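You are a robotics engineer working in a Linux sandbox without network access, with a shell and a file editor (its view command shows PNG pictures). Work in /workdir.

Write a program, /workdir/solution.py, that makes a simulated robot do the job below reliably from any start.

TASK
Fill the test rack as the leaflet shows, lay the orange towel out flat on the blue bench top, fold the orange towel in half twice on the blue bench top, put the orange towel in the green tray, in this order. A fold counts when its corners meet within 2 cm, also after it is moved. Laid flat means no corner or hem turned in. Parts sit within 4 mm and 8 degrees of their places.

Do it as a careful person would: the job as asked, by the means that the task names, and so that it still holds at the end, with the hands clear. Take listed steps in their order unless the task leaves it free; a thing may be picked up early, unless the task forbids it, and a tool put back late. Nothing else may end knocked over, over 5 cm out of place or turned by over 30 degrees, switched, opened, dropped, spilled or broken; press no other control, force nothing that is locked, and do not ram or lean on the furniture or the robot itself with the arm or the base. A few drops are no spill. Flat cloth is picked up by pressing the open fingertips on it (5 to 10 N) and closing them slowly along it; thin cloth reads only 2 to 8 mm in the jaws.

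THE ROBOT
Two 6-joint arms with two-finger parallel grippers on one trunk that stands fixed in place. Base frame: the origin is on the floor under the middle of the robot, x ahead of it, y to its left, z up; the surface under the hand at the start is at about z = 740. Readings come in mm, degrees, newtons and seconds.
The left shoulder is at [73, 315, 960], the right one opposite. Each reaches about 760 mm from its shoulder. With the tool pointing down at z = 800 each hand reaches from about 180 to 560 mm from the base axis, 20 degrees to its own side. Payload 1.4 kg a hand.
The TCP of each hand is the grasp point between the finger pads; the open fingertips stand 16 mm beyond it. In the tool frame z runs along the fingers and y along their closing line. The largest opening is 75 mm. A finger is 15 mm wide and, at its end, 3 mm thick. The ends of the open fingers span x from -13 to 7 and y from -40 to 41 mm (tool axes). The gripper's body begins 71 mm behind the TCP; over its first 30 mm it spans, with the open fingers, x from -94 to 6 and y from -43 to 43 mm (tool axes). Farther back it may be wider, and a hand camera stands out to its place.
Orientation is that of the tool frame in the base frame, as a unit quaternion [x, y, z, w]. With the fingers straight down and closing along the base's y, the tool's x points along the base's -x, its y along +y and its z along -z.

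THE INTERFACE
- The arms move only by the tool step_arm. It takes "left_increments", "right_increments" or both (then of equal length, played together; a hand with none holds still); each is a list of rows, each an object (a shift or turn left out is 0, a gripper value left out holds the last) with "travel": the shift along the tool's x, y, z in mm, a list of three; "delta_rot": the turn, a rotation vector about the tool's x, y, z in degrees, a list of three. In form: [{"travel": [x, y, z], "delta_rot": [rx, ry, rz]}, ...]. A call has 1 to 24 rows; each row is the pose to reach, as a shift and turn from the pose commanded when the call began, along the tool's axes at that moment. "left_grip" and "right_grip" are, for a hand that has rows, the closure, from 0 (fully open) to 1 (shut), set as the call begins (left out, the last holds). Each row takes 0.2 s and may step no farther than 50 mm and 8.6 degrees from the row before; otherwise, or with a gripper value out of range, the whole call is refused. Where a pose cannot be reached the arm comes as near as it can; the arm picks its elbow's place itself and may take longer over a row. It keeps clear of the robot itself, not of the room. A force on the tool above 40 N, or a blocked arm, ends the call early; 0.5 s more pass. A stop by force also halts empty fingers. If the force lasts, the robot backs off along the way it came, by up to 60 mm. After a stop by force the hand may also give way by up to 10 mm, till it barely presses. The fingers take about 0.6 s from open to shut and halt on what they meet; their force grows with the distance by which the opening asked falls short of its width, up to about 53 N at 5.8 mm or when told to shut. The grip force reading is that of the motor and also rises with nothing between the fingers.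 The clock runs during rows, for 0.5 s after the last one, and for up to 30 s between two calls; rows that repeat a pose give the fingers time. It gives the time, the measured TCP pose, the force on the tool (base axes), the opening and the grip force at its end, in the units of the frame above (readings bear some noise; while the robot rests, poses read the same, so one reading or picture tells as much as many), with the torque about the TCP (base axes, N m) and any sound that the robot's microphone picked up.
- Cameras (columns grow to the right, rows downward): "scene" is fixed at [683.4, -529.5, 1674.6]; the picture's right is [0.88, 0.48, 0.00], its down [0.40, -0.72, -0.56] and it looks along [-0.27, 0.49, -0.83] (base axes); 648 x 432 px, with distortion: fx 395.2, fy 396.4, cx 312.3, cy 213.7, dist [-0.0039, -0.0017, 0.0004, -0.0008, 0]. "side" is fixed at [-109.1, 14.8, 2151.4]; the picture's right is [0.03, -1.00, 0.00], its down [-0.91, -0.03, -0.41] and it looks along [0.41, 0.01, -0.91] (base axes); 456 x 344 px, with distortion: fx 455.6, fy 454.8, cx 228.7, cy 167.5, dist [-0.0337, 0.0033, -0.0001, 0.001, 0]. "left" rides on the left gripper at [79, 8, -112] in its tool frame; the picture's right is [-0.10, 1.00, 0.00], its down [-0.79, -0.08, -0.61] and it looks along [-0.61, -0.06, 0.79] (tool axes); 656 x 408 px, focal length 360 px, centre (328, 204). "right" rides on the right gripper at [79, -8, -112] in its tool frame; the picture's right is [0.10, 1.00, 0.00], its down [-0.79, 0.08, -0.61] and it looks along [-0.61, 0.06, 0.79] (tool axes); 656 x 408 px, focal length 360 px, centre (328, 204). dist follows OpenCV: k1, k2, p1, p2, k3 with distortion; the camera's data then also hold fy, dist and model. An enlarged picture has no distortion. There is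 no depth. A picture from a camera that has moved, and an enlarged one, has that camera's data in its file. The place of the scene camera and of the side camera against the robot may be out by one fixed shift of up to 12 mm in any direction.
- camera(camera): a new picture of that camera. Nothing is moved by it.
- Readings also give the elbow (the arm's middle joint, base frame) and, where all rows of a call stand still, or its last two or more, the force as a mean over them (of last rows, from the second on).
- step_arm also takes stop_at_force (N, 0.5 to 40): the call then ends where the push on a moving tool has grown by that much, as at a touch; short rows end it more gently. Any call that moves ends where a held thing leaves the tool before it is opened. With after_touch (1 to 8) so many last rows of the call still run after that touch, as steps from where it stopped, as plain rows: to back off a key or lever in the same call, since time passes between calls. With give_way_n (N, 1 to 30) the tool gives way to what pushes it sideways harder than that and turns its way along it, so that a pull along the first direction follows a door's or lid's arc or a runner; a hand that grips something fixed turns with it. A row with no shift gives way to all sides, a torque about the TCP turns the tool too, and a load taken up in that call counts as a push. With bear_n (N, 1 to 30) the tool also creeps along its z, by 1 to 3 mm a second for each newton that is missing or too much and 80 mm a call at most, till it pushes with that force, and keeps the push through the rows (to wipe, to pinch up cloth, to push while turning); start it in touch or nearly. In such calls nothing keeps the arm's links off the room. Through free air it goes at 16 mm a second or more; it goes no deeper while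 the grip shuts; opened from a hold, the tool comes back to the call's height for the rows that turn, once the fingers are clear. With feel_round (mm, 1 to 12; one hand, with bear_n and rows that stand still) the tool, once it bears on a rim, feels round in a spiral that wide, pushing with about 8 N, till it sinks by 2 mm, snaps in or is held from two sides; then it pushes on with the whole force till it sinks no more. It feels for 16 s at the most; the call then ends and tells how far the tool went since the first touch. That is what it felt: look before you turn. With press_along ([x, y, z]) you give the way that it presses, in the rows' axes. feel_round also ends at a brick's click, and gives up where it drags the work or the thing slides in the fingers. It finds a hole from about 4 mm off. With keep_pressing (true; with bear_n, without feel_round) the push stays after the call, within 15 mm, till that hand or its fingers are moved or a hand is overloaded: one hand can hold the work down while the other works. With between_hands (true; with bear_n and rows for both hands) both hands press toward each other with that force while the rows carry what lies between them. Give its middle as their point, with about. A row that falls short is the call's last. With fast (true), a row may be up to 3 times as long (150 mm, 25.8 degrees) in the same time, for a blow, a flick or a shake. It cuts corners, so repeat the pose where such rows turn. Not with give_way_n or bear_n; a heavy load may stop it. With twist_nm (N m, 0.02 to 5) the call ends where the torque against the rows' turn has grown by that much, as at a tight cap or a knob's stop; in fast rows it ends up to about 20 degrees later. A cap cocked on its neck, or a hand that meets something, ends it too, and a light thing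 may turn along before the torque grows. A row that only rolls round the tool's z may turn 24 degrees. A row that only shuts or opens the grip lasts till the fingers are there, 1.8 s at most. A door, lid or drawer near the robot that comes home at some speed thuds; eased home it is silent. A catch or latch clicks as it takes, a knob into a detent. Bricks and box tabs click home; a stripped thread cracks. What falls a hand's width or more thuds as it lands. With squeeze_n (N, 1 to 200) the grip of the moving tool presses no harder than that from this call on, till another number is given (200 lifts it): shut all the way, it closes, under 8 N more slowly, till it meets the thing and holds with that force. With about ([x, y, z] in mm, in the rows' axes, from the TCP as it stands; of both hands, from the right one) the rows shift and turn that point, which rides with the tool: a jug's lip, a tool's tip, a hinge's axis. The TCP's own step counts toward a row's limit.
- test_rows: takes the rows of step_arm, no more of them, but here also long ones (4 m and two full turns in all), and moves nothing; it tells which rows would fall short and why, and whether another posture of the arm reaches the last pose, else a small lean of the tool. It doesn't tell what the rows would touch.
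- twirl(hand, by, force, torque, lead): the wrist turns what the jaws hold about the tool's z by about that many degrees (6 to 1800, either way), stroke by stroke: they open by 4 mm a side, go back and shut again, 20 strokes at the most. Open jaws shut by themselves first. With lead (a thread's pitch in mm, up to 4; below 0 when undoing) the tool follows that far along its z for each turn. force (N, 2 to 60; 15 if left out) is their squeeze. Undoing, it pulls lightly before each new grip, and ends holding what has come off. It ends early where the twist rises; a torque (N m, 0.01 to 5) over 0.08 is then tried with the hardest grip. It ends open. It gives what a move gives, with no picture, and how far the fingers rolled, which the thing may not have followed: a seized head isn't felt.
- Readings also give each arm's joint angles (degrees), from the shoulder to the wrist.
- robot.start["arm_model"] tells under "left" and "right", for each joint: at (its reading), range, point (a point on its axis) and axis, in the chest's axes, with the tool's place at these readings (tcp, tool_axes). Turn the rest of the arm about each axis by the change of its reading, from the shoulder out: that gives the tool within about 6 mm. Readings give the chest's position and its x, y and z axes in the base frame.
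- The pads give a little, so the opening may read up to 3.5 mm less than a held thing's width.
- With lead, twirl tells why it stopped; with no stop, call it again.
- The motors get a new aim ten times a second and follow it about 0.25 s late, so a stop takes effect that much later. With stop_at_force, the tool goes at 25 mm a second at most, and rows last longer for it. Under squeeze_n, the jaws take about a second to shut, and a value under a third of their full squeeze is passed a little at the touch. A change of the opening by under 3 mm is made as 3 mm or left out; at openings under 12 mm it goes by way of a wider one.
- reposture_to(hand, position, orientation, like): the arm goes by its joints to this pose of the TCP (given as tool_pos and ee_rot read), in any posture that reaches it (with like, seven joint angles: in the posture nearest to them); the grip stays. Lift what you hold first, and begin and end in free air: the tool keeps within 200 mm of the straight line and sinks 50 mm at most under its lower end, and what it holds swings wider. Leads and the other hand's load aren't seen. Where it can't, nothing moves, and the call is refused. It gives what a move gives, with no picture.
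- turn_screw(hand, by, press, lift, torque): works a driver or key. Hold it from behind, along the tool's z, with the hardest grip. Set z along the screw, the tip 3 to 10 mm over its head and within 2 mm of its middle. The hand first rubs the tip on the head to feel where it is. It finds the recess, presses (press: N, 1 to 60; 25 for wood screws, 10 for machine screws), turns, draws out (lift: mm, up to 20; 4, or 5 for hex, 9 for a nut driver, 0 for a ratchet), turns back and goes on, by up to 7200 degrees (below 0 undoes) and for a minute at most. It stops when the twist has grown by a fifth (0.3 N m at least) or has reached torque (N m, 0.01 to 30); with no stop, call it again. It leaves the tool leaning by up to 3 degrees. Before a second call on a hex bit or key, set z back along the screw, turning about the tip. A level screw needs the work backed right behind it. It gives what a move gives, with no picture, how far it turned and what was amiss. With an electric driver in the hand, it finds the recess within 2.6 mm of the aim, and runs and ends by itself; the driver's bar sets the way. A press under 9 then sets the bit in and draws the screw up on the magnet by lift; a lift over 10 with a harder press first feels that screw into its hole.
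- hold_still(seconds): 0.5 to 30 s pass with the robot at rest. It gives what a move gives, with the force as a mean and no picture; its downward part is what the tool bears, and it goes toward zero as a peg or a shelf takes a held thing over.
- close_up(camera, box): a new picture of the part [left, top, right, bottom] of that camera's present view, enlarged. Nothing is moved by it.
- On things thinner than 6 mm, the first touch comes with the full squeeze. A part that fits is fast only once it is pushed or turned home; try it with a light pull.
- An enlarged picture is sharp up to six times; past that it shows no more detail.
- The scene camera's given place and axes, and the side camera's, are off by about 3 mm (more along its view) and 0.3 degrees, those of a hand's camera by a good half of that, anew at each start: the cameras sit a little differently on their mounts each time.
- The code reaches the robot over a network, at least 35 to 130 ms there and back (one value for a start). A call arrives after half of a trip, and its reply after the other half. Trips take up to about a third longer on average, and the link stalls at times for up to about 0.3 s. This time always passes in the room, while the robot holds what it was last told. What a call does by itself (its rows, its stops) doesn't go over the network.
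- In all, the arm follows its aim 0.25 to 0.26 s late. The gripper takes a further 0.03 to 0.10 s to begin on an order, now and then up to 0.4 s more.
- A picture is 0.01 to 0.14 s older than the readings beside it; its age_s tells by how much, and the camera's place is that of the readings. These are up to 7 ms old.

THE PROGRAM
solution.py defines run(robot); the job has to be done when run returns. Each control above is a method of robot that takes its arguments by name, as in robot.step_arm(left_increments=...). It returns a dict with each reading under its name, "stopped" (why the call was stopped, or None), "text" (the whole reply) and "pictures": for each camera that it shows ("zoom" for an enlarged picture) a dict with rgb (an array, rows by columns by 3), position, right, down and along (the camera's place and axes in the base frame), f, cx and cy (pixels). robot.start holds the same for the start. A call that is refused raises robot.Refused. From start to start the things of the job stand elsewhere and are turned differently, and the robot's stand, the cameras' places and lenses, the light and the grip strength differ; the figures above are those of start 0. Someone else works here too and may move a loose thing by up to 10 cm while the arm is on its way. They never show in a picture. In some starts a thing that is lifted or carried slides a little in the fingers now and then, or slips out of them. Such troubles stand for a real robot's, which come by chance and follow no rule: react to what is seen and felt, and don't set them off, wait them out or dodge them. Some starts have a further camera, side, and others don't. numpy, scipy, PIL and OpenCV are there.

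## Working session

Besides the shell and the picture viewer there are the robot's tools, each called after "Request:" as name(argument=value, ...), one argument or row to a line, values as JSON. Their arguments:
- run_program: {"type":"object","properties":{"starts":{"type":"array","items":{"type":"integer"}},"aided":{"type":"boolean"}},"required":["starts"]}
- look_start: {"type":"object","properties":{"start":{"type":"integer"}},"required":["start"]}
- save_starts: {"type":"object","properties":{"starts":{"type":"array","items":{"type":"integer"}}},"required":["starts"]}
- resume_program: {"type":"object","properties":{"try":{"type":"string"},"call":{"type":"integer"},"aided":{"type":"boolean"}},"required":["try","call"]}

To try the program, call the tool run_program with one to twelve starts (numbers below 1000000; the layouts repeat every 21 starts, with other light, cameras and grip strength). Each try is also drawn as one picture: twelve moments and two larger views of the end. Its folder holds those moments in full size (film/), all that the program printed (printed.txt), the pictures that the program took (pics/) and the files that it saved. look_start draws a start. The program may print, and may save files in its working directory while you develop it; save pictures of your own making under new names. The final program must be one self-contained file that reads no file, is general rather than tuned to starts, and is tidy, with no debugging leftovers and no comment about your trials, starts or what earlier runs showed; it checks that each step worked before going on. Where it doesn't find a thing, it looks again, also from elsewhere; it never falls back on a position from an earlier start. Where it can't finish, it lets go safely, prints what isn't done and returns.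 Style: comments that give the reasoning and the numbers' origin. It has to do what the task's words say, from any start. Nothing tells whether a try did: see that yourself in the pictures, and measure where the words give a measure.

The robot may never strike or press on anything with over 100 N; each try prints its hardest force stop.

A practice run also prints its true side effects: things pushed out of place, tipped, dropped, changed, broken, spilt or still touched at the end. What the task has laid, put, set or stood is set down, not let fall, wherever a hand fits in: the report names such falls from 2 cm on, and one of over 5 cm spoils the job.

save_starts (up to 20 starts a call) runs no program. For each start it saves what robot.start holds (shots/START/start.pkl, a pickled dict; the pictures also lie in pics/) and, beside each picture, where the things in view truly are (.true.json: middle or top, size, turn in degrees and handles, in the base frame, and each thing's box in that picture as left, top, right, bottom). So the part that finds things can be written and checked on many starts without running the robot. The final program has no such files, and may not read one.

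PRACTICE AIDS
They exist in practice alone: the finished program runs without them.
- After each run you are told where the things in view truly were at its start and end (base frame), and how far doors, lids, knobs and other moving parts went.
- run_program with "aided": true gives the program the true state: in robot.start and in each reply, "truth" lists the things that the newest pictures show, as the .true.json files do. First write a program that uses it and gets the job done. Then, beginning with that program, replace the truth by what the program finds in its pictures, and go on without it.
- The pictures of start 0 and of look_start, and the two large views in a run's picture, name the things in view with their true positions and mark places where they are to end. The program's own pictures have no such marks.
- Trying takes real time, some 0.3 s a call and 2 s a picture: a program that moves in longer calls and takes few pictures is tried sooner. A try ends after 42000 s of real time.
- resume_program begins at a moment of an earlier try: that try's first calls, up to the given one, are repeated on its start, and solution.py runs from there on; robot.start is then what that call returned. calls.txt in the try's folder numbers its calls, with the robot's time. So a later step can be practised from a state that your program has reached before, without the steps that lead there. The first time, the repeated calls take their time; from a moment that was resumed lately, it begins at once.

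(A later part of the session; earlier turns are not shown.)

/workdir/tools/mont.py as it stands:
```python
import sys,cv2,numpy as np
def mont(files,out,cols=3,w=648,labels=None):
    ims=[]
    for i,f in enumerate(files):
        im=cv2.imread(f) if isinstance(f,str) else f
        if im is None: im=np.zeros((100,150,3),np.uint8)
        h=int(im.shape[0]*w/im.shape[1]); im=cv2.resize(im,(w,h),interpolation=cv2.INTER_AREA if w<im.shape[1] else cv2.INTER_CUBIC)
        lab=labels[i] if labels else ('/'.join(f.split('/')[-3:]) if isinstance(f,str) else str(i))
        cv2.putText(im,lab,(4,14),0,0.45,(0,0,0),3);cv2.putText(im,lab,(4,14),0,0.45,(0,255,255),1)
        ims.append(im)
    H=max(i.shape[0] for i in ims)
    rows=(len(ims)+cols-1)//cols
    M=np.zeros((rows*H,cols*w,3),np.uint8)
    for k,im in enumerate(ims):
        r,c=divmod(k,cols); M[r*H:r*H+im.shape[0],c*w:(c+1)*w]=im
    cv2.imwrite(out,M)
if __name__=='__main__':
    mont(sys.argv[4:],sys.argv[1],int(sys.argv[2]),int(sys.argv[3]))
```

```bash
cd /workdir; for s in 68 69 70 73 76 77 80; do echo "=== $s"; grep -vE "^\[[0-9]+ [0-9]+s\]   (press|closed|tighten|hem)|snap (hang|laid|took)|tips|CHECKP" runs/015_start$s/say.txt | sed -n '/place \[/,$p' | cut -c1-200 | sed -e 's/ inset 34 open 56//' -e 's/w \[.*wall/wall/' -e 's/ sure [0-9.]*//' ; done
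```

```text
=== 68
[270 536s] place [405.  35. 740.]
[274 540s] OPEN
[281 558s] pinch left corner 3 34 in -63 yaw -63 lean 0 w 5.0 True
[302 604s] pinch right corner 1 5 in 127 yaw 117 lean 16 w 6.3 True
[320 636s] pinch right corner 2 5 in 22 yaw 22 lean 8 w 6.7 True
[322 642s] RELEASE 40 gap 280
[337 669s] snap flat [[437, 2, 745], [403, -198, 743], [272, -128, 755], [291, 227, 748]] 0.43 wall 2534
[337 669s] RECT flat [337.8  13.7] 9 [176.  431.4] area 0.425 fill 0.608 gaps [79, 56, 73, 31] lines 1395 true [202 355 149 268 210 439] 0.43
[337 669s] REFINE [1. 0. 0.]
[343 684s] pinch left corner 3 5 in -81 yaw 89 lean 0 w 2.7 True
[348 696s] pinch right corner 1 79 in 171 yaw -9 lean 0 w 6.9 True
[353 706s] RELEASE press gap 380
[368 733s] snap flat [[308, 134, 743], [478, -215, 743], [375, -86, 745], [552, 248, 749]] 0.63 wall 2940
[368 733s] RECT flat [488.2   8.8] 18 [272.3 418.9] area 0.639 fill 0.609 gaps [55, 33, 5, 135] lines 1119 true [388 378 165 269 229 468] 0.63
[368 733s] OPEN
[374 748s] pinch left corner 0 3 in -22 yaw -22 lean 0 w 4.4 True
[388 781s] pinch right corner 2 102 in 127 yaw 107 lean 24 w 4.6 True
[406 813s] pinch right corner 1 6 in 18 yaw 18 lean 8 w 4.0 True
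[410 821s] RELEASE 18 gap 332
[425 847s] snap flat [[285, 223, 766], [268, -149, 745], [535, -168, 743], [544, 229, 743]] 0.92 wall 3887
[425 847s] RECT flat [414.7  38.5] -3 [280.1 397.5] area 0.915 fill 0.893 gaps [5, 34, 27, 13] lines 358 true [372 397 267 260 464 468] 0.92
[425 847s] REFINE [1. 0. 0.]
[431 862s] pinch left corner 3 10 in -131 yaw 49 lean 0 w 3.8 True
[436 875s] pinch right corner 2 2 in 129 yaw -51 lean 16 w 4.4 True
[440 884s] RELEASE 18 gap 327
[460 928s] snap flat [[289, 244, 744], [279, -153, 743], [541, -154, 743], [554, 221, 743]] 0.94 wall 4410
[460 928s] RECT flat [401.5  42.1] -2 [285.  395.2] area 0.943 fill 0.91 gaps [24, 19, 13, 10] lines 216 true [397 375 262 265 471 464] 0.94
[460 928s] FOLD1 mid 56
[468 951s] take f1 open 56 [('left', 4.2, True, -92), ('right', 4.2, True, 88)]
[484 980s] snap fold1 [[438, 234, 743], [433, -163, 743], [495, -165, 744], [496, 234, 743]] 0.6 wall 4646
[484 980s] RECT fold1 [416.  35.] 0 [169. 403.] area 0.58 fill 0.925 gaps [12, 8, 11, 11] lines 65 true [397 399  62  58 403 401] 0.6
[484 980s] FOLD2 end 72 0
[489 994s] take f2 open 72 [('left', 8.8, True, 0)]
[502 1014s] snap fold2 [[443, -110, 761], [446, -128, 743], [506, -128, 743], [497, -139, 755]] 0.32 wall 4811
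[502 1014s] RECT fold2 [425.  -33.3] -3 [176.8 212.2] area 0.314 fill 0.909 gaps [11, 14, 13, 13] lines 1142 true [25 18 60 61 67 53] 0.32
[502 1014s] TRANSFER side 56
[508 1032s] take tr open 56 [('right', 8.0, True, 87)]
[519 1054s] snap tray [[391, -345, 743], [490, -406, 747], [630, -426, 779], [557, -420, 753]] 0.32 wall 5221
[519 1054s] INTRAY [116  77 144 182 254  68]
=== 69
[290 536s] place [450.  40. 740.]
[294 540s] OPEN
[300 556s] pinch left corner 3 32 in -56 yaw -56 lean 0 w 7.0 True
[312 584s] TROUBLE the towel's corner is not where it was
[326 614s] snap flat [[426, 152, 758], [562, 5, 747], [378, 84, 745], [356, 312, 743]] 0.34 wall 2026
[326 614s] RECT flat [459.7 162.2] 9 [178.8 331.7] area 0.342 fill 0.626 gaps [100, 8, 93, 16] lines 2027 true [200 229 200 175  84 369] 0.34
[326 614s] OPEN
[332 632s] pinch left corner 3 4 in -47 yaw -47 lean 0 w 4.8 True
[347 665s] pinch right corner 1 7 in 31 yaw 31 lean 8 w 8.2 True
[360 686s] TROUBLE no long hem of the towel lies open
[374 714s] snap flat [[531, 37, 765], [559, -105, 745], [589, -41, 743], [495, 253, 743]] 0.31 wall 2650
[374 714s] RECT flat [597.4  82.8] 10 [133.8 377.6] area 0.282 fill 0.607 gaps [14, 4, 90, 56] lines 1299 true [146 308  70 220  99 363] 0.31
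[374 714s] OPEN
[380 732s] pinch left corner 3 3 in -31 yaw -31 lean 0 w 6.4 True
[397 773s] pinch right corner 1 5 in 124 yaw 144 lean 0 w 5.0 True
[418 813s] pinch right corner 2 6 in 16 yaw 16 lean 8 w 4.2 True
[421 820s] RELEASE press gap 310
[437 848s] snap flat [[541, 58, 748], [579, -161, 748], [318, -139, 744], [327, 197, 743]] 0.75 wall 3645
[437 848s] RECT flat [458.5  27.3] -3 [277.  350.5] area 0.749 fill 0.838 gaps [14, 7, 58, 9] lines 2346 true [222 336 261 255 297 437] 0.75
[437 848s] OPEN
[444 862s] pinch left corner 3 2 in -23 yaw -23 lean 0 w 5.2 True
[461 901s] pinch right corner 1 17 in 99 yaw 99 lean 24 w 9.6 True
[474 922s] TROUBLE no long hem of the towel lies open
[488 950s] snap flat [[555, 60, 743], [526, -128, 743], [511, -81, 753], [537, 272, 771]] 0.45 wall 4534
[488 950s] RECT flat [538.9  80.9] 2 [176.5 402.2] area 0.446 fill 0.682 gaps [61, 89, 36, 28] lines 1747 true [190 354  50 214 148 401] 0.45
[488 950s] OPEN
[494 965s] pinch left corner 3 10 in -61 yaw -61 lean 8 w 3.2 True
[511 1010s] pinch right corner 1 7 in 114 yaw 114 lean 24 w 0.0 False
[517 1021s] pinch right corner 1 9 inset 42 open 56 in 113 yaw 113 lean 32 w 4.4 True
[536 1056s] pinch right corner 2 6 in 9 yaw 9 lean 8 w 4.4 True
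[538 1061s] RELEASE 40 gap 292
[555 1094s] snap flat [[594, 236, 754], [577, -158, 748], [313, -130, 758], [325, 245, 744]] 0.96 wall 5966
[555 1094s] RECT flat [460.7  49.6] -1 [288.7 393. ] area 0.954 fill 0.913 gaps [29, 3, 16, 21] lines 185 true [394 375 265 269 461 475] 0.96
=== 70
[280 514s] place [450.  85. 740.]
[284 518s] OPEN
[290 533s] pinch left corner 3 37 in -48 yaw -48 lean 0 w 7.0 True
[305 572s] pinch right corner 1 2 in 126 yaw 96 lean 40 w 6.4 True
[323 604s] pinch right corner 2 5 in 4 yaw 4 lean 16 w 4.2 True
[324 607s] RELEASE press gap 265
[340 636s] snap flat [[583, 289, 747], [573, -108, 743], [318, -72, 746], [384, 282, 749]] 0.86 wall 2526
[340 636s] RECT flat [455.9  97.6] -3 [269.6 397.6] area 0.854 fill 0.866 gaps [23, 51, 16, 11] lines 612 true [397 360 257 199 447 433] 0.86
[340 636s] REFINE [1. 0. 0.]
[346 649s] pinch left corner 0 3 in -133 yaw 47 lean 8 w 55.6 False
[351 663s] pinch left corner 0 2 inset 42 open 56 in -130 yaw 50 lean 8 w 6.4 True
[358 679s] pinch right corner 1 3 in 129 yaw -31 lean 32 w 4.0 True
[361 686s] RELEASE 40 gap 317
[375 710s] snap flat [[597, 271, 750], [586, -108, 744], [324, -105, 749], [332, 282, 752]] 0.95 wall 2994
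[375 710s] RECT flat [449.9  84.3] -2 [285.3 397.7] area 0.957 fill 0.917 gaps [25, 19, 9, 14] lines 23 true [379 387 262 265 464 465] 0.95
[375 710s] FOLD1 hem 56
[382 734s] take f1 open 56 [('left', 4.8, True, -112), ('right', 4.0, True, 88)]
[397 761s] snap fold1 [[324, 282, 744], [322, -98, 752], [344, -105, 744], [355, 286, 748]] 0.51 wall 3253
[397 761s] RECT fold1 [392.3  86.2] -1 [152.5 403. ] area 0.513 fill 0.908 gaps [20, 9, 8, 9] lines 164 true [380 391  24  31 387 385] 0.51
[397 761s] FOLD2 mid 72 25
[402 777s] take f2 open 72 [('right', 8.0, True, -1)]
[418 806s] snap fold2 [[390, 189, 747], [431, 112, 743], [421, 190, 743], [418, 200, 750]] 0.26 wall 3499
[418 806s] RECT fold2 [472.6  95.2] 4 [158.9 213.8] area 0.285 fill 0.91 gaps [21, 10, 13, 24] lines 2 true [87 12 78 30 31 89] 0.26
[418 806s] TRANSFER ends 72
[423 822s] take tr open 72 [('right', 10.8, True, 14)]
[434 844s] snap tray [[520, -163, 778], [491, -184, 747], [525, -181, 747], [540, -174, 776]] 0.26 wall 3744
[434 844s] INTRAY [47 33 34 22 36 57]
=== 73
[285 561s] place [395.  90. 740.]
[289 566s] OPEN
[295 583s] pinch left corner 3 33 in -57 yaw -57 lean 0 w 4.5 True
[310 618s] pinch right corner 1 7 in 99 yaw 99 lean 24 w 8.1 True
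[328 651s] pinch right corner 2 6 in 12 yaw 12 lean 8 w 4.5 True
[330 657s] RELEASE 40 gap 287
[349 693s] snap flat [[507, 281, 743], [525, -97, 745], [251, -78, 747], [302, 287, 743]] 0.88 wall 2338
[349 693s] RECT flat [397.5  99. ] -2 [283.4 378.6] area 0.884 fill 0.894 gaps [10, 23, 26, 8] lines 144 true [378 368 274 205 440 444] 0.88
[349 693s] OPEN
[356 710s] pinch left corner 3 3 in -98 yaw -98 lean 0 w 4.5 True
[369 740s] TROUBLE the towel's corner is not where it was
[385 773s] snap flat [[330, 199, 746], [521, 99, 744], [353, 114, 745], [350, 360, 743]] 0.35 wall 2666
[385 773s] RECT flat [418.7 213.1] 13 [178.6 344.4] area 0.358 fill 0.632 gaps [81, 58, 60, 22] lines 1666 true [215 246 168 162  88 312] 0.35
[385 773s] OPEN
[391 788s] pinch left corner 3 1 in -16 yaw -16 lean 0 w 4.2 True
[409 830s] pinch right corner 1 9 in 138 yaw 158 lean 10 w 3.9 True
[428 866s] pinch right corner 2 8 in 8 yaw 8 lean 16 w 5.1 True
[430 872s] RELEASE 18 gap 282
[446 900s] snap flat [[277, 2, 744], [512, -118, 762], [267, -71, 767], [283, 252, 743]] 0.38 wall 3613
[446 900s] RECT flat [328.7  35.1] 31 [197.5 424.2] area 0.383 fill 0.496 gaps [112, 155, 12, 19] lines 647 true [264 324 249 250  77 435] 0.38
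[446 900s] OPEN
[453 918s] pinch left corner 3 2 in -61 yaw -61 lean 0 w 4.8 True
[467 951s] pinch right corner 1 13 in 86 yaw 86 lean 24 w 4.8 True
[481 973s] TROUBLE no long hem of the towel lies open
[496 1001s] snap flat [[343, 229, 744], [558, -93, 745], [394, 67, 749], [570, 379, 743]] 0.61 wall 4438
[496 1001s] RECT flat [463.8 147.7] -2 [249.  467.1] area 0.618 fill 0.577 gaps [151, 124, 20, 15] lines 930 true [387 358 229 272 169 472] 0.61
[496 1001s] OPEN
[502 1015s] pinch left corner 0 2 in -11 yaw -11 lean 0 w 4.2 True
[516 1050s] pinch right corner 2 89 in 119 yaw 119 lean 16 w 6.3 True
[535 1083s] pinch right corner 1 10 in 34 yaw 34 lean 8 w 9.9 True
[538 1090s] RELEASE 18 gap 312
[549 1106s] ^^^^^^^^^^^
  File "solution.py", line 2045, in look_all
    o = see_towel(bench, list(SIDE), z); r, sides = o.rectangle()
  File "solution.py", line 1657, in see_towel
    best = bench.go_to_view(hand, scores[hand])
  File "solution.py", line 1048, in go_to_view
    self.travel(hand, pose, MAX_OPENING)
    ~~~~~~~~~~~^^^^^^^^^^^^^^^^^^^^^^^^^
  File "solution.py", line 1190, in travel
    self.rig.play({hand: eased(path)[1:] if len(path) > 1 else path}, not arm.astray, **grip)
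    ~~~~~~~~~~~~~^^^^^^^^^^^^^^^^^^^^^^^^^^^^^^^^^^^^^^^^^^^^^^^^^^^^^^^^^^^^^^^^^^^^^^^^^^^^
  File "solution.py", line 590, in play
    self.send(arms, rows[first:first + 24], options)
    ~~~~~~~~~^^^^^^^^^^^^^^^^^^^^^^^^^^^^^^^^^^^^^^^
  File "solution.py", line 610, in send
    raise Trouble(f"a move ended early: {self.reply['stopped'] or 'out of reach'}")
<run_path>.Trouble: a move ended early: out of reach

=== 76
[253 510s] place [395. 235. 740.]
[257 514s] OPEN
[263 532s] pinch left corner 3 34 in -47 yaw -47 lean 0 w 3.9 True
[278 564s] TROUBLE the right hand can't get at the towel's corner
[294 593s] snap flat [[401, 402, 743], [449, 177, 749], [376, 366, 743], [349, 524, 743]] 0.36 wall 1800
[294 593s] RECT flat [387.9 347.1] 14 [169.5 370.5] area 0.377 fill 0.651 gaps [80, 79, 41, 51] lines 2329 true [230 160 202 132  43 361] 0.36
[294 593s] OPEN
[301 610s] pinch left corner 3 2 in -59 yaw -59 lean 0 w 3.7 True
[321 654s] pinch right corner 1 8 in 110 yaw 110 lean 40 w 2.5 True
[322 656s] TROUBLE a move ended early: stopped in row 11 (right hand): the held thing left the tool; the commanded pose is now the measured one
[338 686s] snap flat [[188, 548, 743], [362, 214, 753], [313, 383, 743], [278, 404, 796]] 0.42 wall 2299
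[338 686s] RECT flat [286.2 397.6] 5 [172.3 379. ] area 0.428 fill 0.711 gaps [76, 26, 60, 24] lines 1842 true [376  66 176 177 207 212] 0.42
[338 686s] OPEN
[343 697s] pinch left corner 0 3 in -14 yaw -14 lean 0 w 4.6 True
[358 729s] TROUBLE the towel's corner is not where it was
[374 760s] snap flat [[334, 469, 745], [330, 173, 744], [380, 382, 743], [354, 327, 769]] 0.35 wall 2639
[374 760s] RECT flat [346.6 345.2] -36 [172.7 302.7] area 0.352 fill 0.731 gaps [87, 34, 29, 6] lines 2514 true [296  66 214 145  98 157] 0.35
[374 760s] OPEN
[379 774s] pinch left corner 0 3 in -48 yaw -48 lean 0 w 10.6 True
[389 798s] TROUBLE the right hand can't get at the towel's corner
[405 831s] snap flat [[351, 462, 775], [300, 247, 745], [339, 473, 743], [400, 336, 761]] 0.33 wall 3159
[405 831s] RECT flat [374.9 388.8] -65 [199.8 257.9] area 0.339 fill 0.715 gaps [84, 51, 42, 8] lines 2569 true [222 151 229 135  35 134] 0.33
[405 831s] OPEN
[410 843s] pinch left corner 2 29 in -22 yaw -22 lean 0 w 8.7 True
[417 858s] TROUBLE the right hand can't get at the towel's corner
[430 880s] snap flat [[385, 464, 767], [353, 325, 743], [387, 469, 743], [561, 493, 766]] 0.29 wall 3432
[430 880s] RECT flat [443.8 384.5] -9 [204.  235.1] area 0.294 fill 0.665 gaps [14, 43, 2, 75] lines 1863 true [144 177 147 178  24 268] 0.29
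[430 880s] OPEN
[435 893s] pinch left corner 0 30 in -38 yaw -38 lean 0 w 10.6 True
[442 908s] TROUBLE the right hand can't get at the towel's corner
[455 929s] snap flat [[375, 484, 756], [378, 300, 743], [366, 471, 743], [448, 464, 742]] 0.25 wall 3749
[455 929s] RECT flat [435.1 392.8] 12 [168.4 201.4] area 0.254 fill 0.812 gaps [11, 12, 33, 38] lines 1400 true [184  82 171  76  20 178] 0.25
[455 929s] OPEN
[460 942s] pinch left corner 2 27 in -28 yaw -28 lean 0 w 10.8 True
[467 957s] TROUBLE the right hand can't get at the towel's corner
[480 976s] snap flat [[389, 505, 758], [410, 270, 747], [365, 466, 743], [443, 482, 743]] 0.25 wall 4118
[480 976s] RECT flat [440.9 400.9] 20 [162.3 226.6] area 0.254 fill 0.75 gaps [8, 22, 40, 61] lines 1886 true [236  79 201  60  48 214] 0.25
=== 77
[247 490s] place [410. 135. 740.]
[251 494s] OPEN
[257 509s] pinch left corner 3 37 in -57 yaw -57 lean 0 w 4.2 True
[272 546s] pinch right corner 1 9 in 148 yaw 98 lean 40 w 4.7 True
[286 568s] TROUBLE no long hem of the towel lies open
[300 599s] snap flat [[335, 275, 743], [577, -30, 751], [372, 121, 753], [556, 432, 746]] 0.59 wall 1947
[300 599s] RECT flat [456.7 199.9] 1 [239.4 457.4] area 0.596 fill 0.591 gaps [134, 120, 13, 5] lines 628 true [389 361 254 271 158 462] 0.59
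[300 599s] OPEN
[306 613s] pinch left corner 0 3 in -11 yaw -11 lean 0 w 4.4 True
[321 651s] pinch right corner 2 65 in 113 yaw 113 lean 32 w 3.6 True
[340 685s] pinch right corner 1 6 in 8 yaw 8 lean 8 w 3.9 True
[344 694s] RELEASE press gap 330
[361 726s] snap flat [[288, 321, 745], [287, -49, 743], [541, -80, 743], [547, 313, 743]] 0.91 wall 2789
[361 726s] RECT flat [420.7 126.1] 0 [276.7 403.6] area 0.928 fill 0.903 gaps [28, 6, 22, 19] lines 248 true [370 393 255 259 474 445] 0.91
[361 726s] REFINE [1. 0. 0.]
[367 740s] pinch left corner 3 7 in -129 yaw 51 lean 0 w 3.9 True
[374 758s] pinch right corner 2 8 in 134 yaw -36 lean 24 w 4.4 True
[377 765s] RELEASE 40 gap 317
[392 796s] snap flat [[296, 340, 746], [282, -53, 743], [545, -62, 747], [565, 322, 743]] 0.96 wall 3289
[392 796s] RECT flat [409.2 140.6] -3 [286.9 393.7] area 0.97 fill 0.933 gaps [21, 17, 7, 9] lines 181 true [393 384 263 269 472 469] 0.96
[392 796s] FOLD1 mid 56
[400 822s] take f1 open 56 [('left', 3.9, True, -93), ('right', 3.9, True, 87)]
[417 853s] snap fold1 [[449, 333, 743], [456, -63, 743], [509, -67, 743], [501, 332, 743]] 0.57 wall 3497
[417 853s] RECT fold1 [428.7 136.6] 1 [162.8 405.8] area 0.569 fill 0.935 gaps [19, 14, 14, 10] lines 1 true [396 399  53  52 404 397] 0.57
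[417 853s] FOLD2 end 56 25
[422 866s] take f2 open 56 [('left', 6.5, True, 1)]
[436 888s] snap fold2 [[464, -23, 774], [467, -40, 743], [520, -38, 743], [507, -50, 754]] 0.29 wall 3651
[436 888s] RECT fold2 [437.3  55.3] 1 [165.  209.7] area 0.278 fill 0.872 gaps [23, 15, 17, 17] lines 1761 true [35 20 53 54 65 42] 0.29
[436 888s] TRANSFER side 72
[442 911s] take tr open 72 [('right', 72.3, False, 91)]
[446 921s] take tr open 75 [('right', 9.1, True, 91)]
[457 943s] snap tray [[619, -301, 786], [502, -37, 745], [577, -80, 743], [624, -319, 749]] 0.35 wall 4064
[457 943s] INTRAY [291 243  86  41 229 307]
=== 80
[283 549s] place [405.  55. 740.]
[287 553s] OPEN
[293 569s] pinch left corner 3 35 in -48 yaw -48 lean 0 w 7.8 True
[307 603s] pinch right corner 1 4 in 111 yaw 111 lean 16 w 3.2 True
[326 639s] pinch right corner 2 4 in 5 yaw 5 lean 8 w 6.2 True
[327 643s] RELEASE 40 gap 271
[342 669s] snap flat [[488, 235, 743], [534, -124, 745], [264, -107, 748], [266, 184, 743]] 0.84 wall 2439
[342 669s] RECT flat [406.9  59.7] -3 [279.5 354.3] area 0.805 fill 0.883 gaps [3, 28, 19, 10] lines 215 true [361 291 270 227 408 408] 0.84
[342 669s] OPEN
[349 686s] pinch left corner 3 31 in -39 yaw -39 lean 0 w 7.8 True
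[363 723s] pinch right corner 1 4 in 124 yaw 114 lean 24 w 5.4 True
[377 745s] TROUBLE no long hem of the towel lies open
[393 776s] snap flat [[345, 177, 743], [574, -109, 758], [355, 51, 743], [477, 264, 763]] 0.54 wall 3228
[393 776s] RECT flat [462.4  96.7] 3 [210.2 428.7] area 0.553 fill 0.666 gaps [120, 87, 25, 6] lines 980 true [366 246 271 159 126 385] 0.54
[393 776s] OPEN
[399 792s] pinch left corner 3 46 in -109 yaw -109 lean 0 w 5.4 True
[414 827s] pinch right corner 1 24 in 127 yaw 107 lean 24 w 7.0 True
[427 846s] TROUBLE no long hem of the towel lies open
[441 874s] snap flat [[347, 196, 743], [595, -81, 764], [366, 51, 743], [425, 278, 760]] 0.51 wall 3816
[441 874s] RECT flat [465.7 111.2] 9 [195.6 410.5] area 0.516 fill 0.698 gaps [105, 82, 17, 5] lines 811 true [372 235 265 114 146 397] 0.51
[441 874s] OPEN
[446 891s] pinch left corner 3 27 in -49 yaw -49 lean 0 w 3.5 True
[460 924s] pinch right corner 1 80 in 117 yaw 117 lean 24 w 10.0 True
[472 943s] TROUBLE no long hem of the towel lies open
[488 973s] snap flat [[348, 77, 743], [469, -62, 743], [451, -49, 743], [485, 300, 768]] 0.46 wall 4527
[488 973s] RECT flat [459.4  95.5] 13 [207.4 404.7] area 0.473 fill 0.613 gaps [92, 114, 14, 37] lines 1134 true [184 351  22 262 162 363] 0.46
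[488 973s] REFINE [-1. -0. -0.]
[495 991s] pinch left corner 3 7 in -103 yaw -103 lean 0 w 3.5 True
[500 1005s] pinch right corner 2 6 in 28 yaw 28 lean 8 w 8.4 True
[503 1012s] RELEASE 18 gap 308
[516 1036s] snap flat [[427, 71, 748], [300, -121, 748], [285, -128, 762], [351, 234, 747]] 0.34 wall 4924
[516 1036s] RECT flat [357.9  49. ] -2 [127.9 366.1] area 0.314 fill 0.729 gaps [13, 29, 65, 25] lines 870 true [230 368  21 179 244 358] 0.34
[516 1036s] OPEN
[523 1053s] pinch left corner 3 6 in -108 yaw -108 lean 0 w 4.9 True
[541 1094s] pinch right corner 1 7 in 93 yaw 93 lean 24 w 3.8 True
[556 1117s] TROUBLE no long hem of the towel lies open
[572 1147s] snap flat [[388, 204, 743], [570, -114, 743], [341, 41, 743], [442, 265, 743]] 0.56 wall 6075
[572 1147s] RECT flat [467.9  88.6] 2 [236.2 404.3] area 0.564 fill 0.642 gaps [115, 93, 47, 22] lines 2021 true [366 245 276  81 169 400] 0.56
```

```bash
cd /workdir; cat tools/lm.py; python tools/lm.py 015_start68,015_start70,015_start77 v/a.png 6 300 'snap-(took|hang|laid|fold|tray)' 2>&1 | tail -3; for s in 68 70 77; do sed -n '/FOLD1/,$p' runs/015_start$s/say.txt | cut -c1-170; done
```

```text
# lm.py run out cols w regex [first last]: montage of logged pictures, tagged by the note that follows
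import sys,re; sys.path.insert(0,'/workdir/tools')
from lg import *
from mont import mont
def pics(L):
    n=-1; out=[]
    for i,l in enumerate(L):
        if 'reply' in l: n+=1
        if l.get('call') in('camera','close_up') and 'reply' in l:
            nx=L[i+1] if i+1<len(L) else {}
            out.append(dict(n=n,cam=l['args']['camera'],tag=nx.get('note',''),note=nx,data=list(l['reply']['pictures'].values())[0],truth=l['reply'].get('truth')))
    return out
if __name__=='__main__':
    P=[]
    for run in sys.argv[1].split(','):
        lo,hi=(int(sys.argv[6]),int(sys.argv[7])) if len(sys.argv)>6 else (0,10**6)
        P+=[dict(p,run=run[4:]) for p in pics(log(run,load())) if re.search(sys.argv[5],p['tag']+':'+p['cam']) and lo<=p['n']<=hi]
    mont([p['data']['rgb'][:,:,::-1].copy() for p in P],sys.argv[2],int(sys.argv[3]),int(sys.argv[4]),[f"{p['run']} {p['n']} {p['tag']}:{p['cam']}" for p in P])
[460 928s] FOLD1 mid 56
[465 944s]   press [('left', 3.9, 9, array([-1.6, -0.5,  7. ])), ('right', 8.7, 10, array([-1.3,  0.6,  8.4]))]
[466 946s]   press [('left', 8.2, 9, array([-2.9, -0.4, 10.3])), ('right', 9.8, 10, array([0. , 1.2, 9.2]))]
[467 950s]   closed [('left', 4.2, 51.5), ('right', 4.2, 47.0)]
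[468 951s] take f1 open 56 [('left', 4.2, True, -92), ('right', 4.2, True, 88)]
[469 951s] snap took [[316, 243, 744], [301, -151, 743], [527, -163, 744], [545, 228, 743]] 0.87 w [4.2, 4.2] wall 4518
[471 954s] snap hang [[495, 234, 786], [478, -154, 781], [519, -162, 746], [508, 231, 754]] 0.21 w [4.0, 4.2] wall 4548
[473 958s] snap laid [[437, 234, 743], [433, -163, 743], [495, -165, 744], [496, 234, 743]] 0.58 w [4.0, 4.2] wall 4591
[484 980s] snap fold1 [[438, 234, 743], [433, -163, 743], [495, -165, 744], [496, 234, 743]] 0.6 w [75.0, 75.0] wall 4646
[484 980s] RECT fold1 [416.  35.] 0 [169. 403.] area 0.58 fill 0.925 gaps [12, 8, 11, 11] lines 65 sure 1.0 true [397 399  62  58 403 401] 0.6
[484 980s] CHECKPOINT fold1
[484 980s] FOLD2 end 72 0
[486 987s]   press [('left', 2.2, 10, array([-0.3, -0.1,  3.7]))]
[487 989s]   press [('left', 8.0, 10, array([-1.5,  0.2,  6.9]))]
[488 992s]   closed [('left', 9.2, 42.6)]
[489 994s] take f2 open 72 [('left', 8.8, True, 0)]
[490 994s] snap took [[439, 215, 757], [445, -133, 743], [507, -132, 744], [477, 241, 767]] 0.54 w [8.8, 75.0] wall 4723
[492 999s] snap laid [[441, -50, 761], [445, -133, 743], [507, -132, 744], [476, -24, 777]] 0.31 w [8.8, 75.0] wall 4764
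[502 1014s] snap fold2 [[443, -110, 761], [446, -128, 743], [506, -128, 743], [497, -139, 755]] 0.32 w [74.8, 75.0] wall 4811
[502 1014s] RECT fold2 [425.  -33.3] -3 [176.8 212.2] area 0.314 fill 0.909 gaps [11, 14, 13, 13] lines 1142 sure 1.0 true [25 18 60 61 67 53] 0.32
[502 1014s] CHECKPOINT fold2
[502 1014s] TRANSFER side 56
[505 1025s]   press [('right', 9.2, 18, array([0.4, 1.5, 8.1]))]
[506 1027s]   press [('right', 17.0, 18, array([-0.9, -0.1,  8.9]))]
[507 1030s]   closed [('right', 8.2, 39.9)]
[508 1032s] take tr open 56 [('right', 8.0, True, 87)]
[509 1032s] snap took [[460, -106, 774], [463, -125, 743], [524, -106, 743], [514, -112, 749]] 0.27 w [74.8, 8.0] wall 4938
[512 1038s] snap hang [[393, -343, 788], [490, -404, 747], [466, -430, 985], [421, -419, 962]] 0.13 w [74.8, 8.0] wall 5022
[514 1043s] snap laid [[391, -345, 743], [490, -406, 747], [627, -425, 789], [556, -418, 774]] 0.29 w [74.8, 7.8] wall 5155
[519 1054s] snap tray [[391, -345, 743], [490, -406, 747], [630, -426, 779], [557, -420, 753]] 0.32 w [74.8, 74.5] wall 5221
[519 1054s] INTRAY [116  77 144 182 254  68]
[375 710s] FOLD1 hem 56
[380 730s]   press [('left', 15.3, 19, array([-1.8,  0.2,  8.6])), ('right', 20.0, 21, array([-1.3, -1.2,  8.1]))]
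[381 732s]   closed [('left', 4.8, 34.0), ('right', 4.0, 49.8)]
[382 734s] take f1 open 56 [('left', 4.8, True, -112), ('right', 4.0, True, 88)]
[383 734s] snap took [[600, 268, 759], [562, -101, 759], [346, -107, 746], [357, 283, 752]] 0.87 w [4.8, 4.0] wall 3134
[385 738s] snap laid [[397, 284, 766], [373, -91, 773], [342, -104, 745], [356, 282, 753]] 0.45 w [4.8, 4.0] wall 3190
[397 761s] snap fold1 [[324, 282, 744], [322, -98, 752], [344, -105, 744], [355, 286, 748]] 0.51 w [74.8, 75.0] wall 3253
[397 761s] RECT fold1 [392.3  86.2] -1 [152.5 403. ] area 0.513 fill 0.908 gaps [20, 9, 8, 9] lines 164 sure 1.0 true [380 391  24  31 387 385] 0.51
[397 761s] CHECKPOINT fold1
[397 761s] FOLD2 mid 72 25
[400 772s]   press [('right', 14.1, 17, array([ 2.6,  3.3, 10.6]))]
[401 775s]   closed [('right', 8.2, 48.1)]
[402 777s] take f2 open 72 [('right', 8.0, True, -1)]
[403 777s] snap took [[310, 247, 743], [307, -59, 752], [329, -70, 745], [340, 254, 747]] 0.43 w [74.8, 8.0] wall 3330
[405 780s] snap hang [[415, 244, 773], [438, 184, 768], [445, 221, 759], [442, 241, 763]] 0.1 w [74.8, 8.0] wall 3367
[408 787s] snap laid [[389, 183, 747], [432, 111, 743], [420, 186, 743], [416, 196, 751]] 0.24 w [74.8, 7.8] wall 3443
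[418 806s] snap fold2 [[390, 189, 747], [431, 112, 743], [421, 190, 743], [418, 200, 750]] 0.26 w [74.8, 75.0] wall 3499
[418 806s] RECT fold2 [472.6  95.2] 4 [158.9 213.8] area 0.285 fill 0.91 gaps [21, 10, 13, 24] lines 2 sure 1.0 true [87 12 78 30 31 89] 0.26
[418 806s] CHECKPOINT fold2
[418 806s] TRANSFER ends 72
[421 817s]   press [('right', 24.5, 27, array([-2.1, -0.1,  6.9]))]
[422 820s]   closed [('right', 11.2, 49.9)]
[423 822s] take tr open 72 [('right', 10.8, True, 14)]
[424 822s] snap took [[410, 177, 768], [436, 132, 742], [435, 174, 749], [433, 181, 755]] 0.2 w [74.8, 10.8] wall 3572
[427 829s] snap hang [[522, -370, 1026], [532, -370, 974], [540, -380, 1002], [543, -373, 1012]] 0.12 w [74.8, 10.0] wall 3641
[430 836s] snap laid [[529, -203, 814], [523, -197, 763], [537, -212, 784], [544, -205, 795]] 0.22 w [74.8, 10.0] wall 3713
[434 844s] snap tray [[520, -163, 778], [491, -184, 747], [525, -181, 747], [540, -174, 776]] 0.26 w [74.8, 75.0] wall 3744
[434 844s] INTRAY [47 33 34 22 36 57]
[392 796s] FOLD1 mid 56
[397 815s]   press [('left', 5.1, 9, array([-1.9, -0.1,  6.6])), ('right', 11.3, 13, array([-0.5,  1.3,  9.4]))]
[398 817s]   press [('left', 8.6, 9, array([-2.4, -0.3,  9. ])), ('right', 13.2, 13, array([-0.3,  0.4, 10.4]))]
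[399 820s]   closed [('left', 3.9, 53.3), ('right', 3.9, 53.3)]
[400 822s] take f1 open 56 [('left', 3.9, True, -93), ('right', 3.9, True, 87)]
[401 822s] snap took [[323, 340, 746], [302, -51, 743], [534, -70, 743], [554, 327, 743]] 0.89 w [3.9, 3.9] wall 3387
[403 825s] snap hang [[504, 330, 785], [492, -58, 765], [544, -65, 743], [529, 332, 753]] 0.19 w [3.9, 3.9] wall 3406
[405 829s] snap laid [[449, 333, 743], [455, -63, 743], [508, -67, 743], [501, 332, 743]] 0.56 w [3.9, 3.9] wall 3441
[417 853s] snap fold1 [[449, 333, 743], [456, -63, 743], [509, -67, 743], [501, 332, 743]] 0.57 w [74.9, 74.9] wall 3497
[417 853s] RECT fold1 [428.7 136.6] 1 [162.8 405.8] area 0.569 fill 0.935 gaps [19, 14, 14, 10] lines 1 sure 1.0 true [396 399  53  52 404 397] 0.57
[417 853s] CHECKPOINT fold1
[417 853s] FOLD2 end 56 25
[419 859s]   press [('left', 4.4, 11, array([-0.3, -1.1,  4.5]))]
[420 861s]   press [('left', 9.9, 11, array([-0.4, -0.9,  6.4]))]
[421 864s]   closed [('left', 9.6, 34.3)]
[422 866s] take f2 open 56 [('left', 6.5, True, 1)]
[423 866s] snap took [[446, 309, 759], [467, -40, 743], [520, -38, 743], [490, 327, 761]] 0.52 w [6.5, 74.9] wall 3552
[426 872s] snap laid [[450, 7, 773], [467, -40, 743], [520, -38, 743], [494, 23, 775]] 0.28 w [6.5, 74.9] wall 3599
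[436 888s] snap fold2 [[464, -23, 774], [467, -40, 743], [520, -38, 743], [507, -50, 754]] 0.29 w [74.9, 74.9] wall 3651
[436 888s] RECT fold2 [437.3  55.3] 1 [165.  209.7] area 0.278 fill 0.872 gaps [23, 15, 17, 17] lines 1761 sure 1.0 true [35 20 53 54 65 42] 0.29
[436 888s] CHECKPOINT fold2
[436 888s] TRANSFER side 72
[439 901s]   press [('right', 20.4, 22, array([ 3.5, -0.9, 10.9]))]
[440 908s]   closed [('right', 0.0, 20.5)]
[442 911s] take tr open 72 [('right', 72.3, False, 91)]
[444 916s]   press [('right', 21.9, 22, array([ 4.3,  0.5, 10.2]))]
[445 919s]   closed [('right', 9.6, 41.1)]
[446 921s] take tr open 75 [('right', 9.1, True, 91)]
[447 921s] snap took [[508, 6, 793], [520, -10, 744], [568, -3, 743], [542, -5, 754]] 0.27 w [74.9, 9.1] wall 3884
[450 927s] snap hang [[477, -275, 1001], [503, -38, 745], [577, -80, 743], [512, -277, 940]] 0.28 w [74.9, 9.1] wall 3939
[452 932s] snap laid [[606, -278, 816], [502, -37, 745], [577, -80, 743], [620, -299, 757]] 0.33 w [74.9, 9.1] wall 4014
[457 943s] snap tray [[619, -301, 786], [502, -37, 745], [577, -80, 743], [624, -319, 749]] 0.35 w [74.9, 74.6] wall 4064
[457 943s] INTRAY [291 243  86  41 229 307]
```

View /workdir/v/a.png

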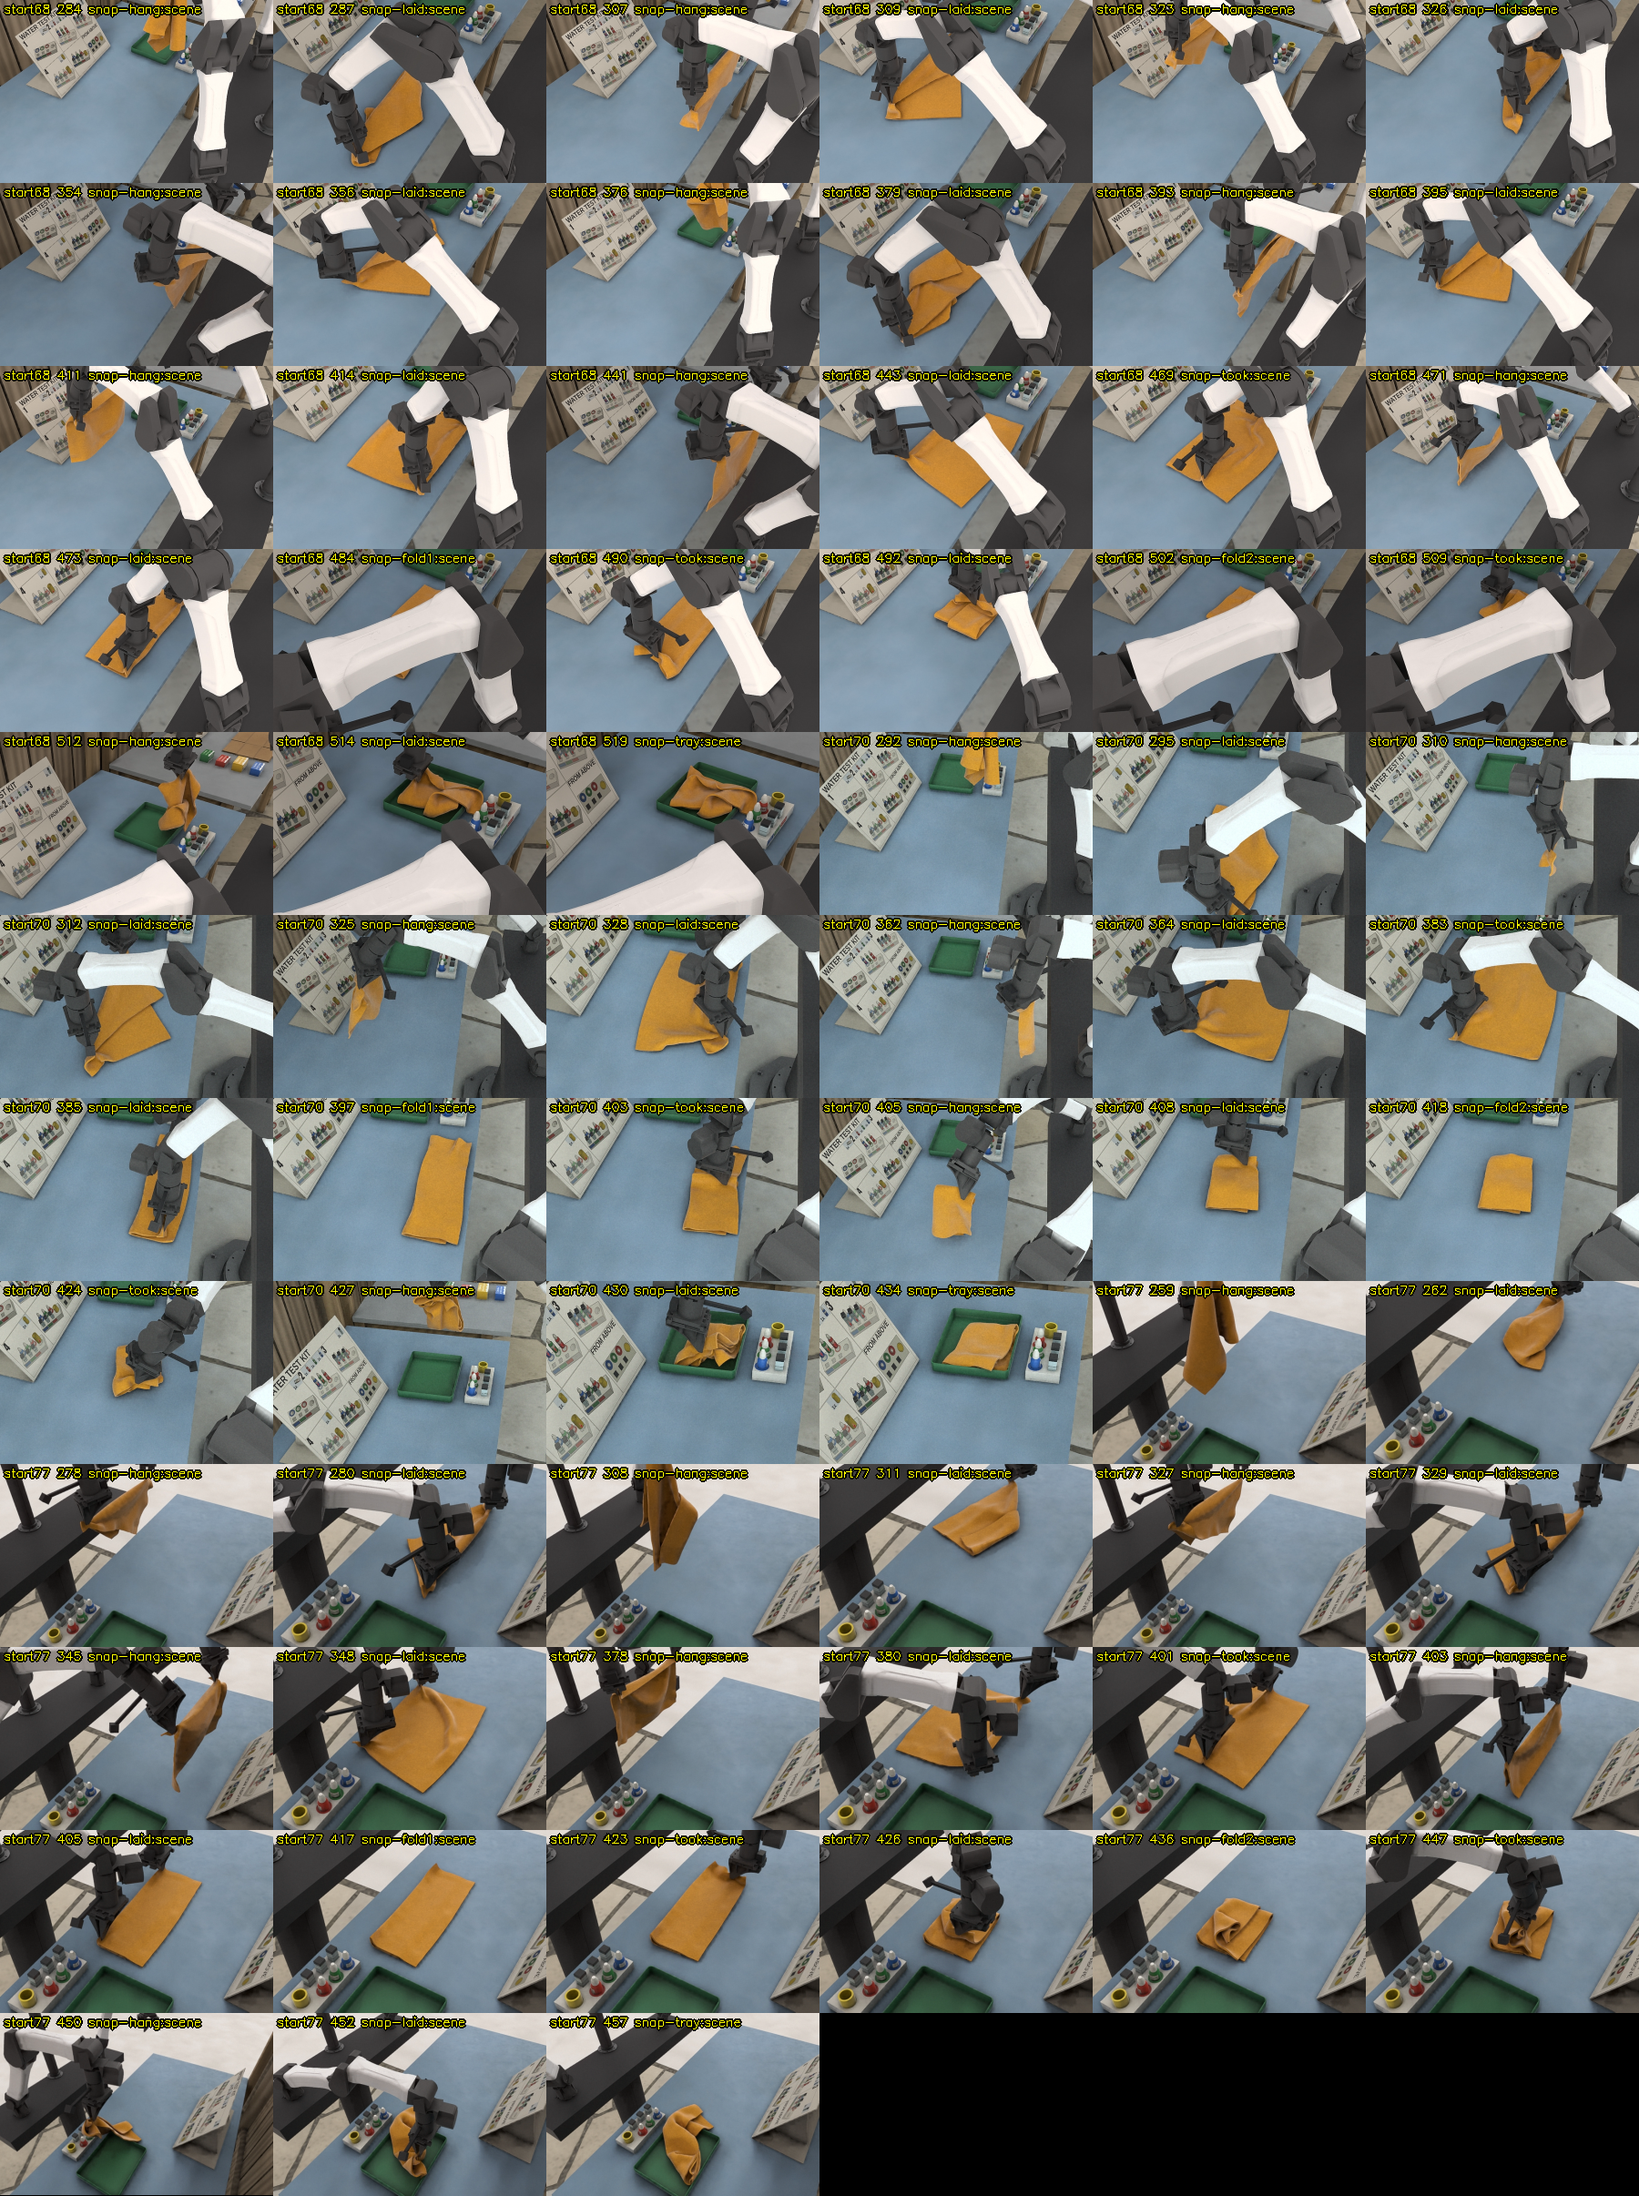

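```bash
cd /workdir; cat tools/d5.py; cat tools/lg.py; cat tools/rp.py; which gcc g++ cc clang; python -c "import mujoco" ; python -c "import numba"; nproc
```

```text
import sys; sys.path.insert(0,'/workdir/tools')
from rp import *
ims=[];lab=[]
def top(S,q,c,h=260,v=300,k=1.5):
    G=S.grid((c[0]-h,c[0]+h),(c[1]-v,c[1]+v),k)[::-1,::-1]
    return S.sample(q.rgb,q.project(S.flat(G,745)))[:,:,::-1].copy()
for s in sys.argv[1].split(','):
    run='011_start'+s; S,L,rig,P,pic,_=state(run); T=open(f'runs/{run}/say.txt').read()
    c=np.array(re.findall(r'place \[([^\]]*)\]',T)[0].split(),float)
    for n in re.findall(r'\[(\d+) \d+s\] tips',T):
        n=int(n); a=[p for p in P if p['n']<=n and p['cam']=='left'][-1]
        b=[p for p in P if p['n']>n and p['tag']=='snap-flat']
        if not b: continue
        ims+=[top(S,pic(a),c+[0,20,0],190),top(S,pic(b[0]),c+[0,20,0],190)]; lab+=[f'{s} {n}',f'-> {b[0]["n"]}']
mont(ims,'v/p.png',6,300,lab)
import sys,pickle,re,numpy as np
sys.path.insert(0,'/workdir/tools')
from fake import load
np.set_printoptions(precision=1,suppress=True,linewidth=200)
class U(pickle.Unpickler):
    def find_class(s,m,n):
        if m in('<run_path>','sol','__main__'): return getattr(U.S,n)
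        return super().find_class(m,n)
def log(run,S=None):
    import cv2
    U.S=S; L=U(open(f'/workdir/runs/{run}/log.pkl','rb')).load()
    for l in L:
        for p in ((l.get('reply') or {}).get('pictures') or {}).values():
            if isinstance(p['rgb'],bytes): p['rgb']=cv2.imdecode(np.frombuffer(p['rgb'],np.uint8),1)
    return L
def extra(r): return [l for l in r['text'].split('\n') if not re.match(r'(time|left_|right_|chest|taken|right joints|left joints|truth)',l)]
class Done(BaseException): pass
class Replay:
    class Refused(Exception): pass
    def __init__(s,L,stop=10**9):
        s.C=[l for l in L if 'call' in l]; s.start=s.C[0]['reply']; s.k=0; s.stop=stop
    def __getattr__(s,name):
        def f(**k):
            s.k+=1
            if s.k>=len(s.C) or s.k>s.stop: raise Done('end')
            c=s.C[s.k]
            if c['call']!=name: raise Done(f"diverged at {s.k}: {name} vs {c['call']}")
            if 'refused' in c: raise s.Refused(c['refused'])
            return c['reply']
        return f
def aims(L,S):
    "yields (entry, aim poses after call, rows)"
    from scipy.spatial.transform import Rotation as Ro
    aim={}
    for l in L:
        rows={}
        if l.get('call')=='reposture_to' and 'reply' in l: a=l['args']; aim[a['hand']]=(np.array(a['position']),Ro.from_quat(a['orientation']).as_matrix())
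        if l.get('call')=='step_arm' and 'reply' in l:
            for h in ('left','right'):
                if h+'_increments' in l['args'] and h in aim:
                    rows[h]=[aim[h]]+[S.compose(aim[h],(np.array(r['travel']),S.turn(r['delta_rot']))) for r in l['args'][h+'_increments']]; aim[h]=rows[h][-1]
        yield l,dict(aim),rows
def readq(S,r,h):
    from scipy.spatial.transform import Rotation as Ro
    return S.joints_for(h,(np.array(r[h+'_tool_pos']),Ro.from_quat(r[h+'_ee_rot']).as_matrix()))
# rp.py: replay helpers. state(run) -> S, L, rig (calibrated as in the run)
import sys,time; sys.path.insert(0,'/workdir/tools')
from lm import *
import cv2
def state(run):
    S=load(); L=log(run,S); rig=S.Rig(Replay(L))
    errs=[l for l in open(f'/workdir/runs/{run}/say.txt') if '] rack [' in l][0]
    v=[np.array(x.split(),float) for x in re.findall(r'\[([^\]]*)\]',errs)[1:]]
    for a,x in zip(rig.arms.values(),v[1:]): a.set_errors(x)
    P=pics(L); w={'left':75,'right':75}; k=0
    for l in L:
        if 'reply' in l and 'left_grip_width' in l['reply']: w={h:l['reply'][h+'_grip_width'] for h in w}; last=l['reply']
        if l.get('call') in('camera','close_up') and 'reply' in l: P[k]['w']=w; P[k]['last']=last; k+=1
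    def pic(p):
        [a.take(p["last"]) for a in rig.arms.values()]; return rig.place_picture(S.Picture(p['cam'],p['data']))
    for p in P:
        if p['cam'] not in S.BENCH_TINTS and 'close' not in p['tag'] and p['data']['f']<600: pic(p).colours
    return S,L,rig,P,pic,v[0]
2which: no gcc in (/usr/local/sbin:/usr/local/bin:/usr/sbin:/usr/bin:/sbin:/bin)
which: no g++ in (/usr/local/sbin:/usr/local/bin:/usr/sbin:/usr/bin:/sbin:/bin)
which: no cc in (/usr/local/sbin:/usr/local/bin:/usr/sbin:/usr/bin:/sbin:/bin)
which: no clang in (/usr/local/sbin:/usr/local/bin:/usr/sbin:/usr/bin:/sbin:/bin)
Traceback (most recent call last):
  File "<string>", line 1, in <module>
    import numba
ModuleNotFoundError: No module named 'numba'
```

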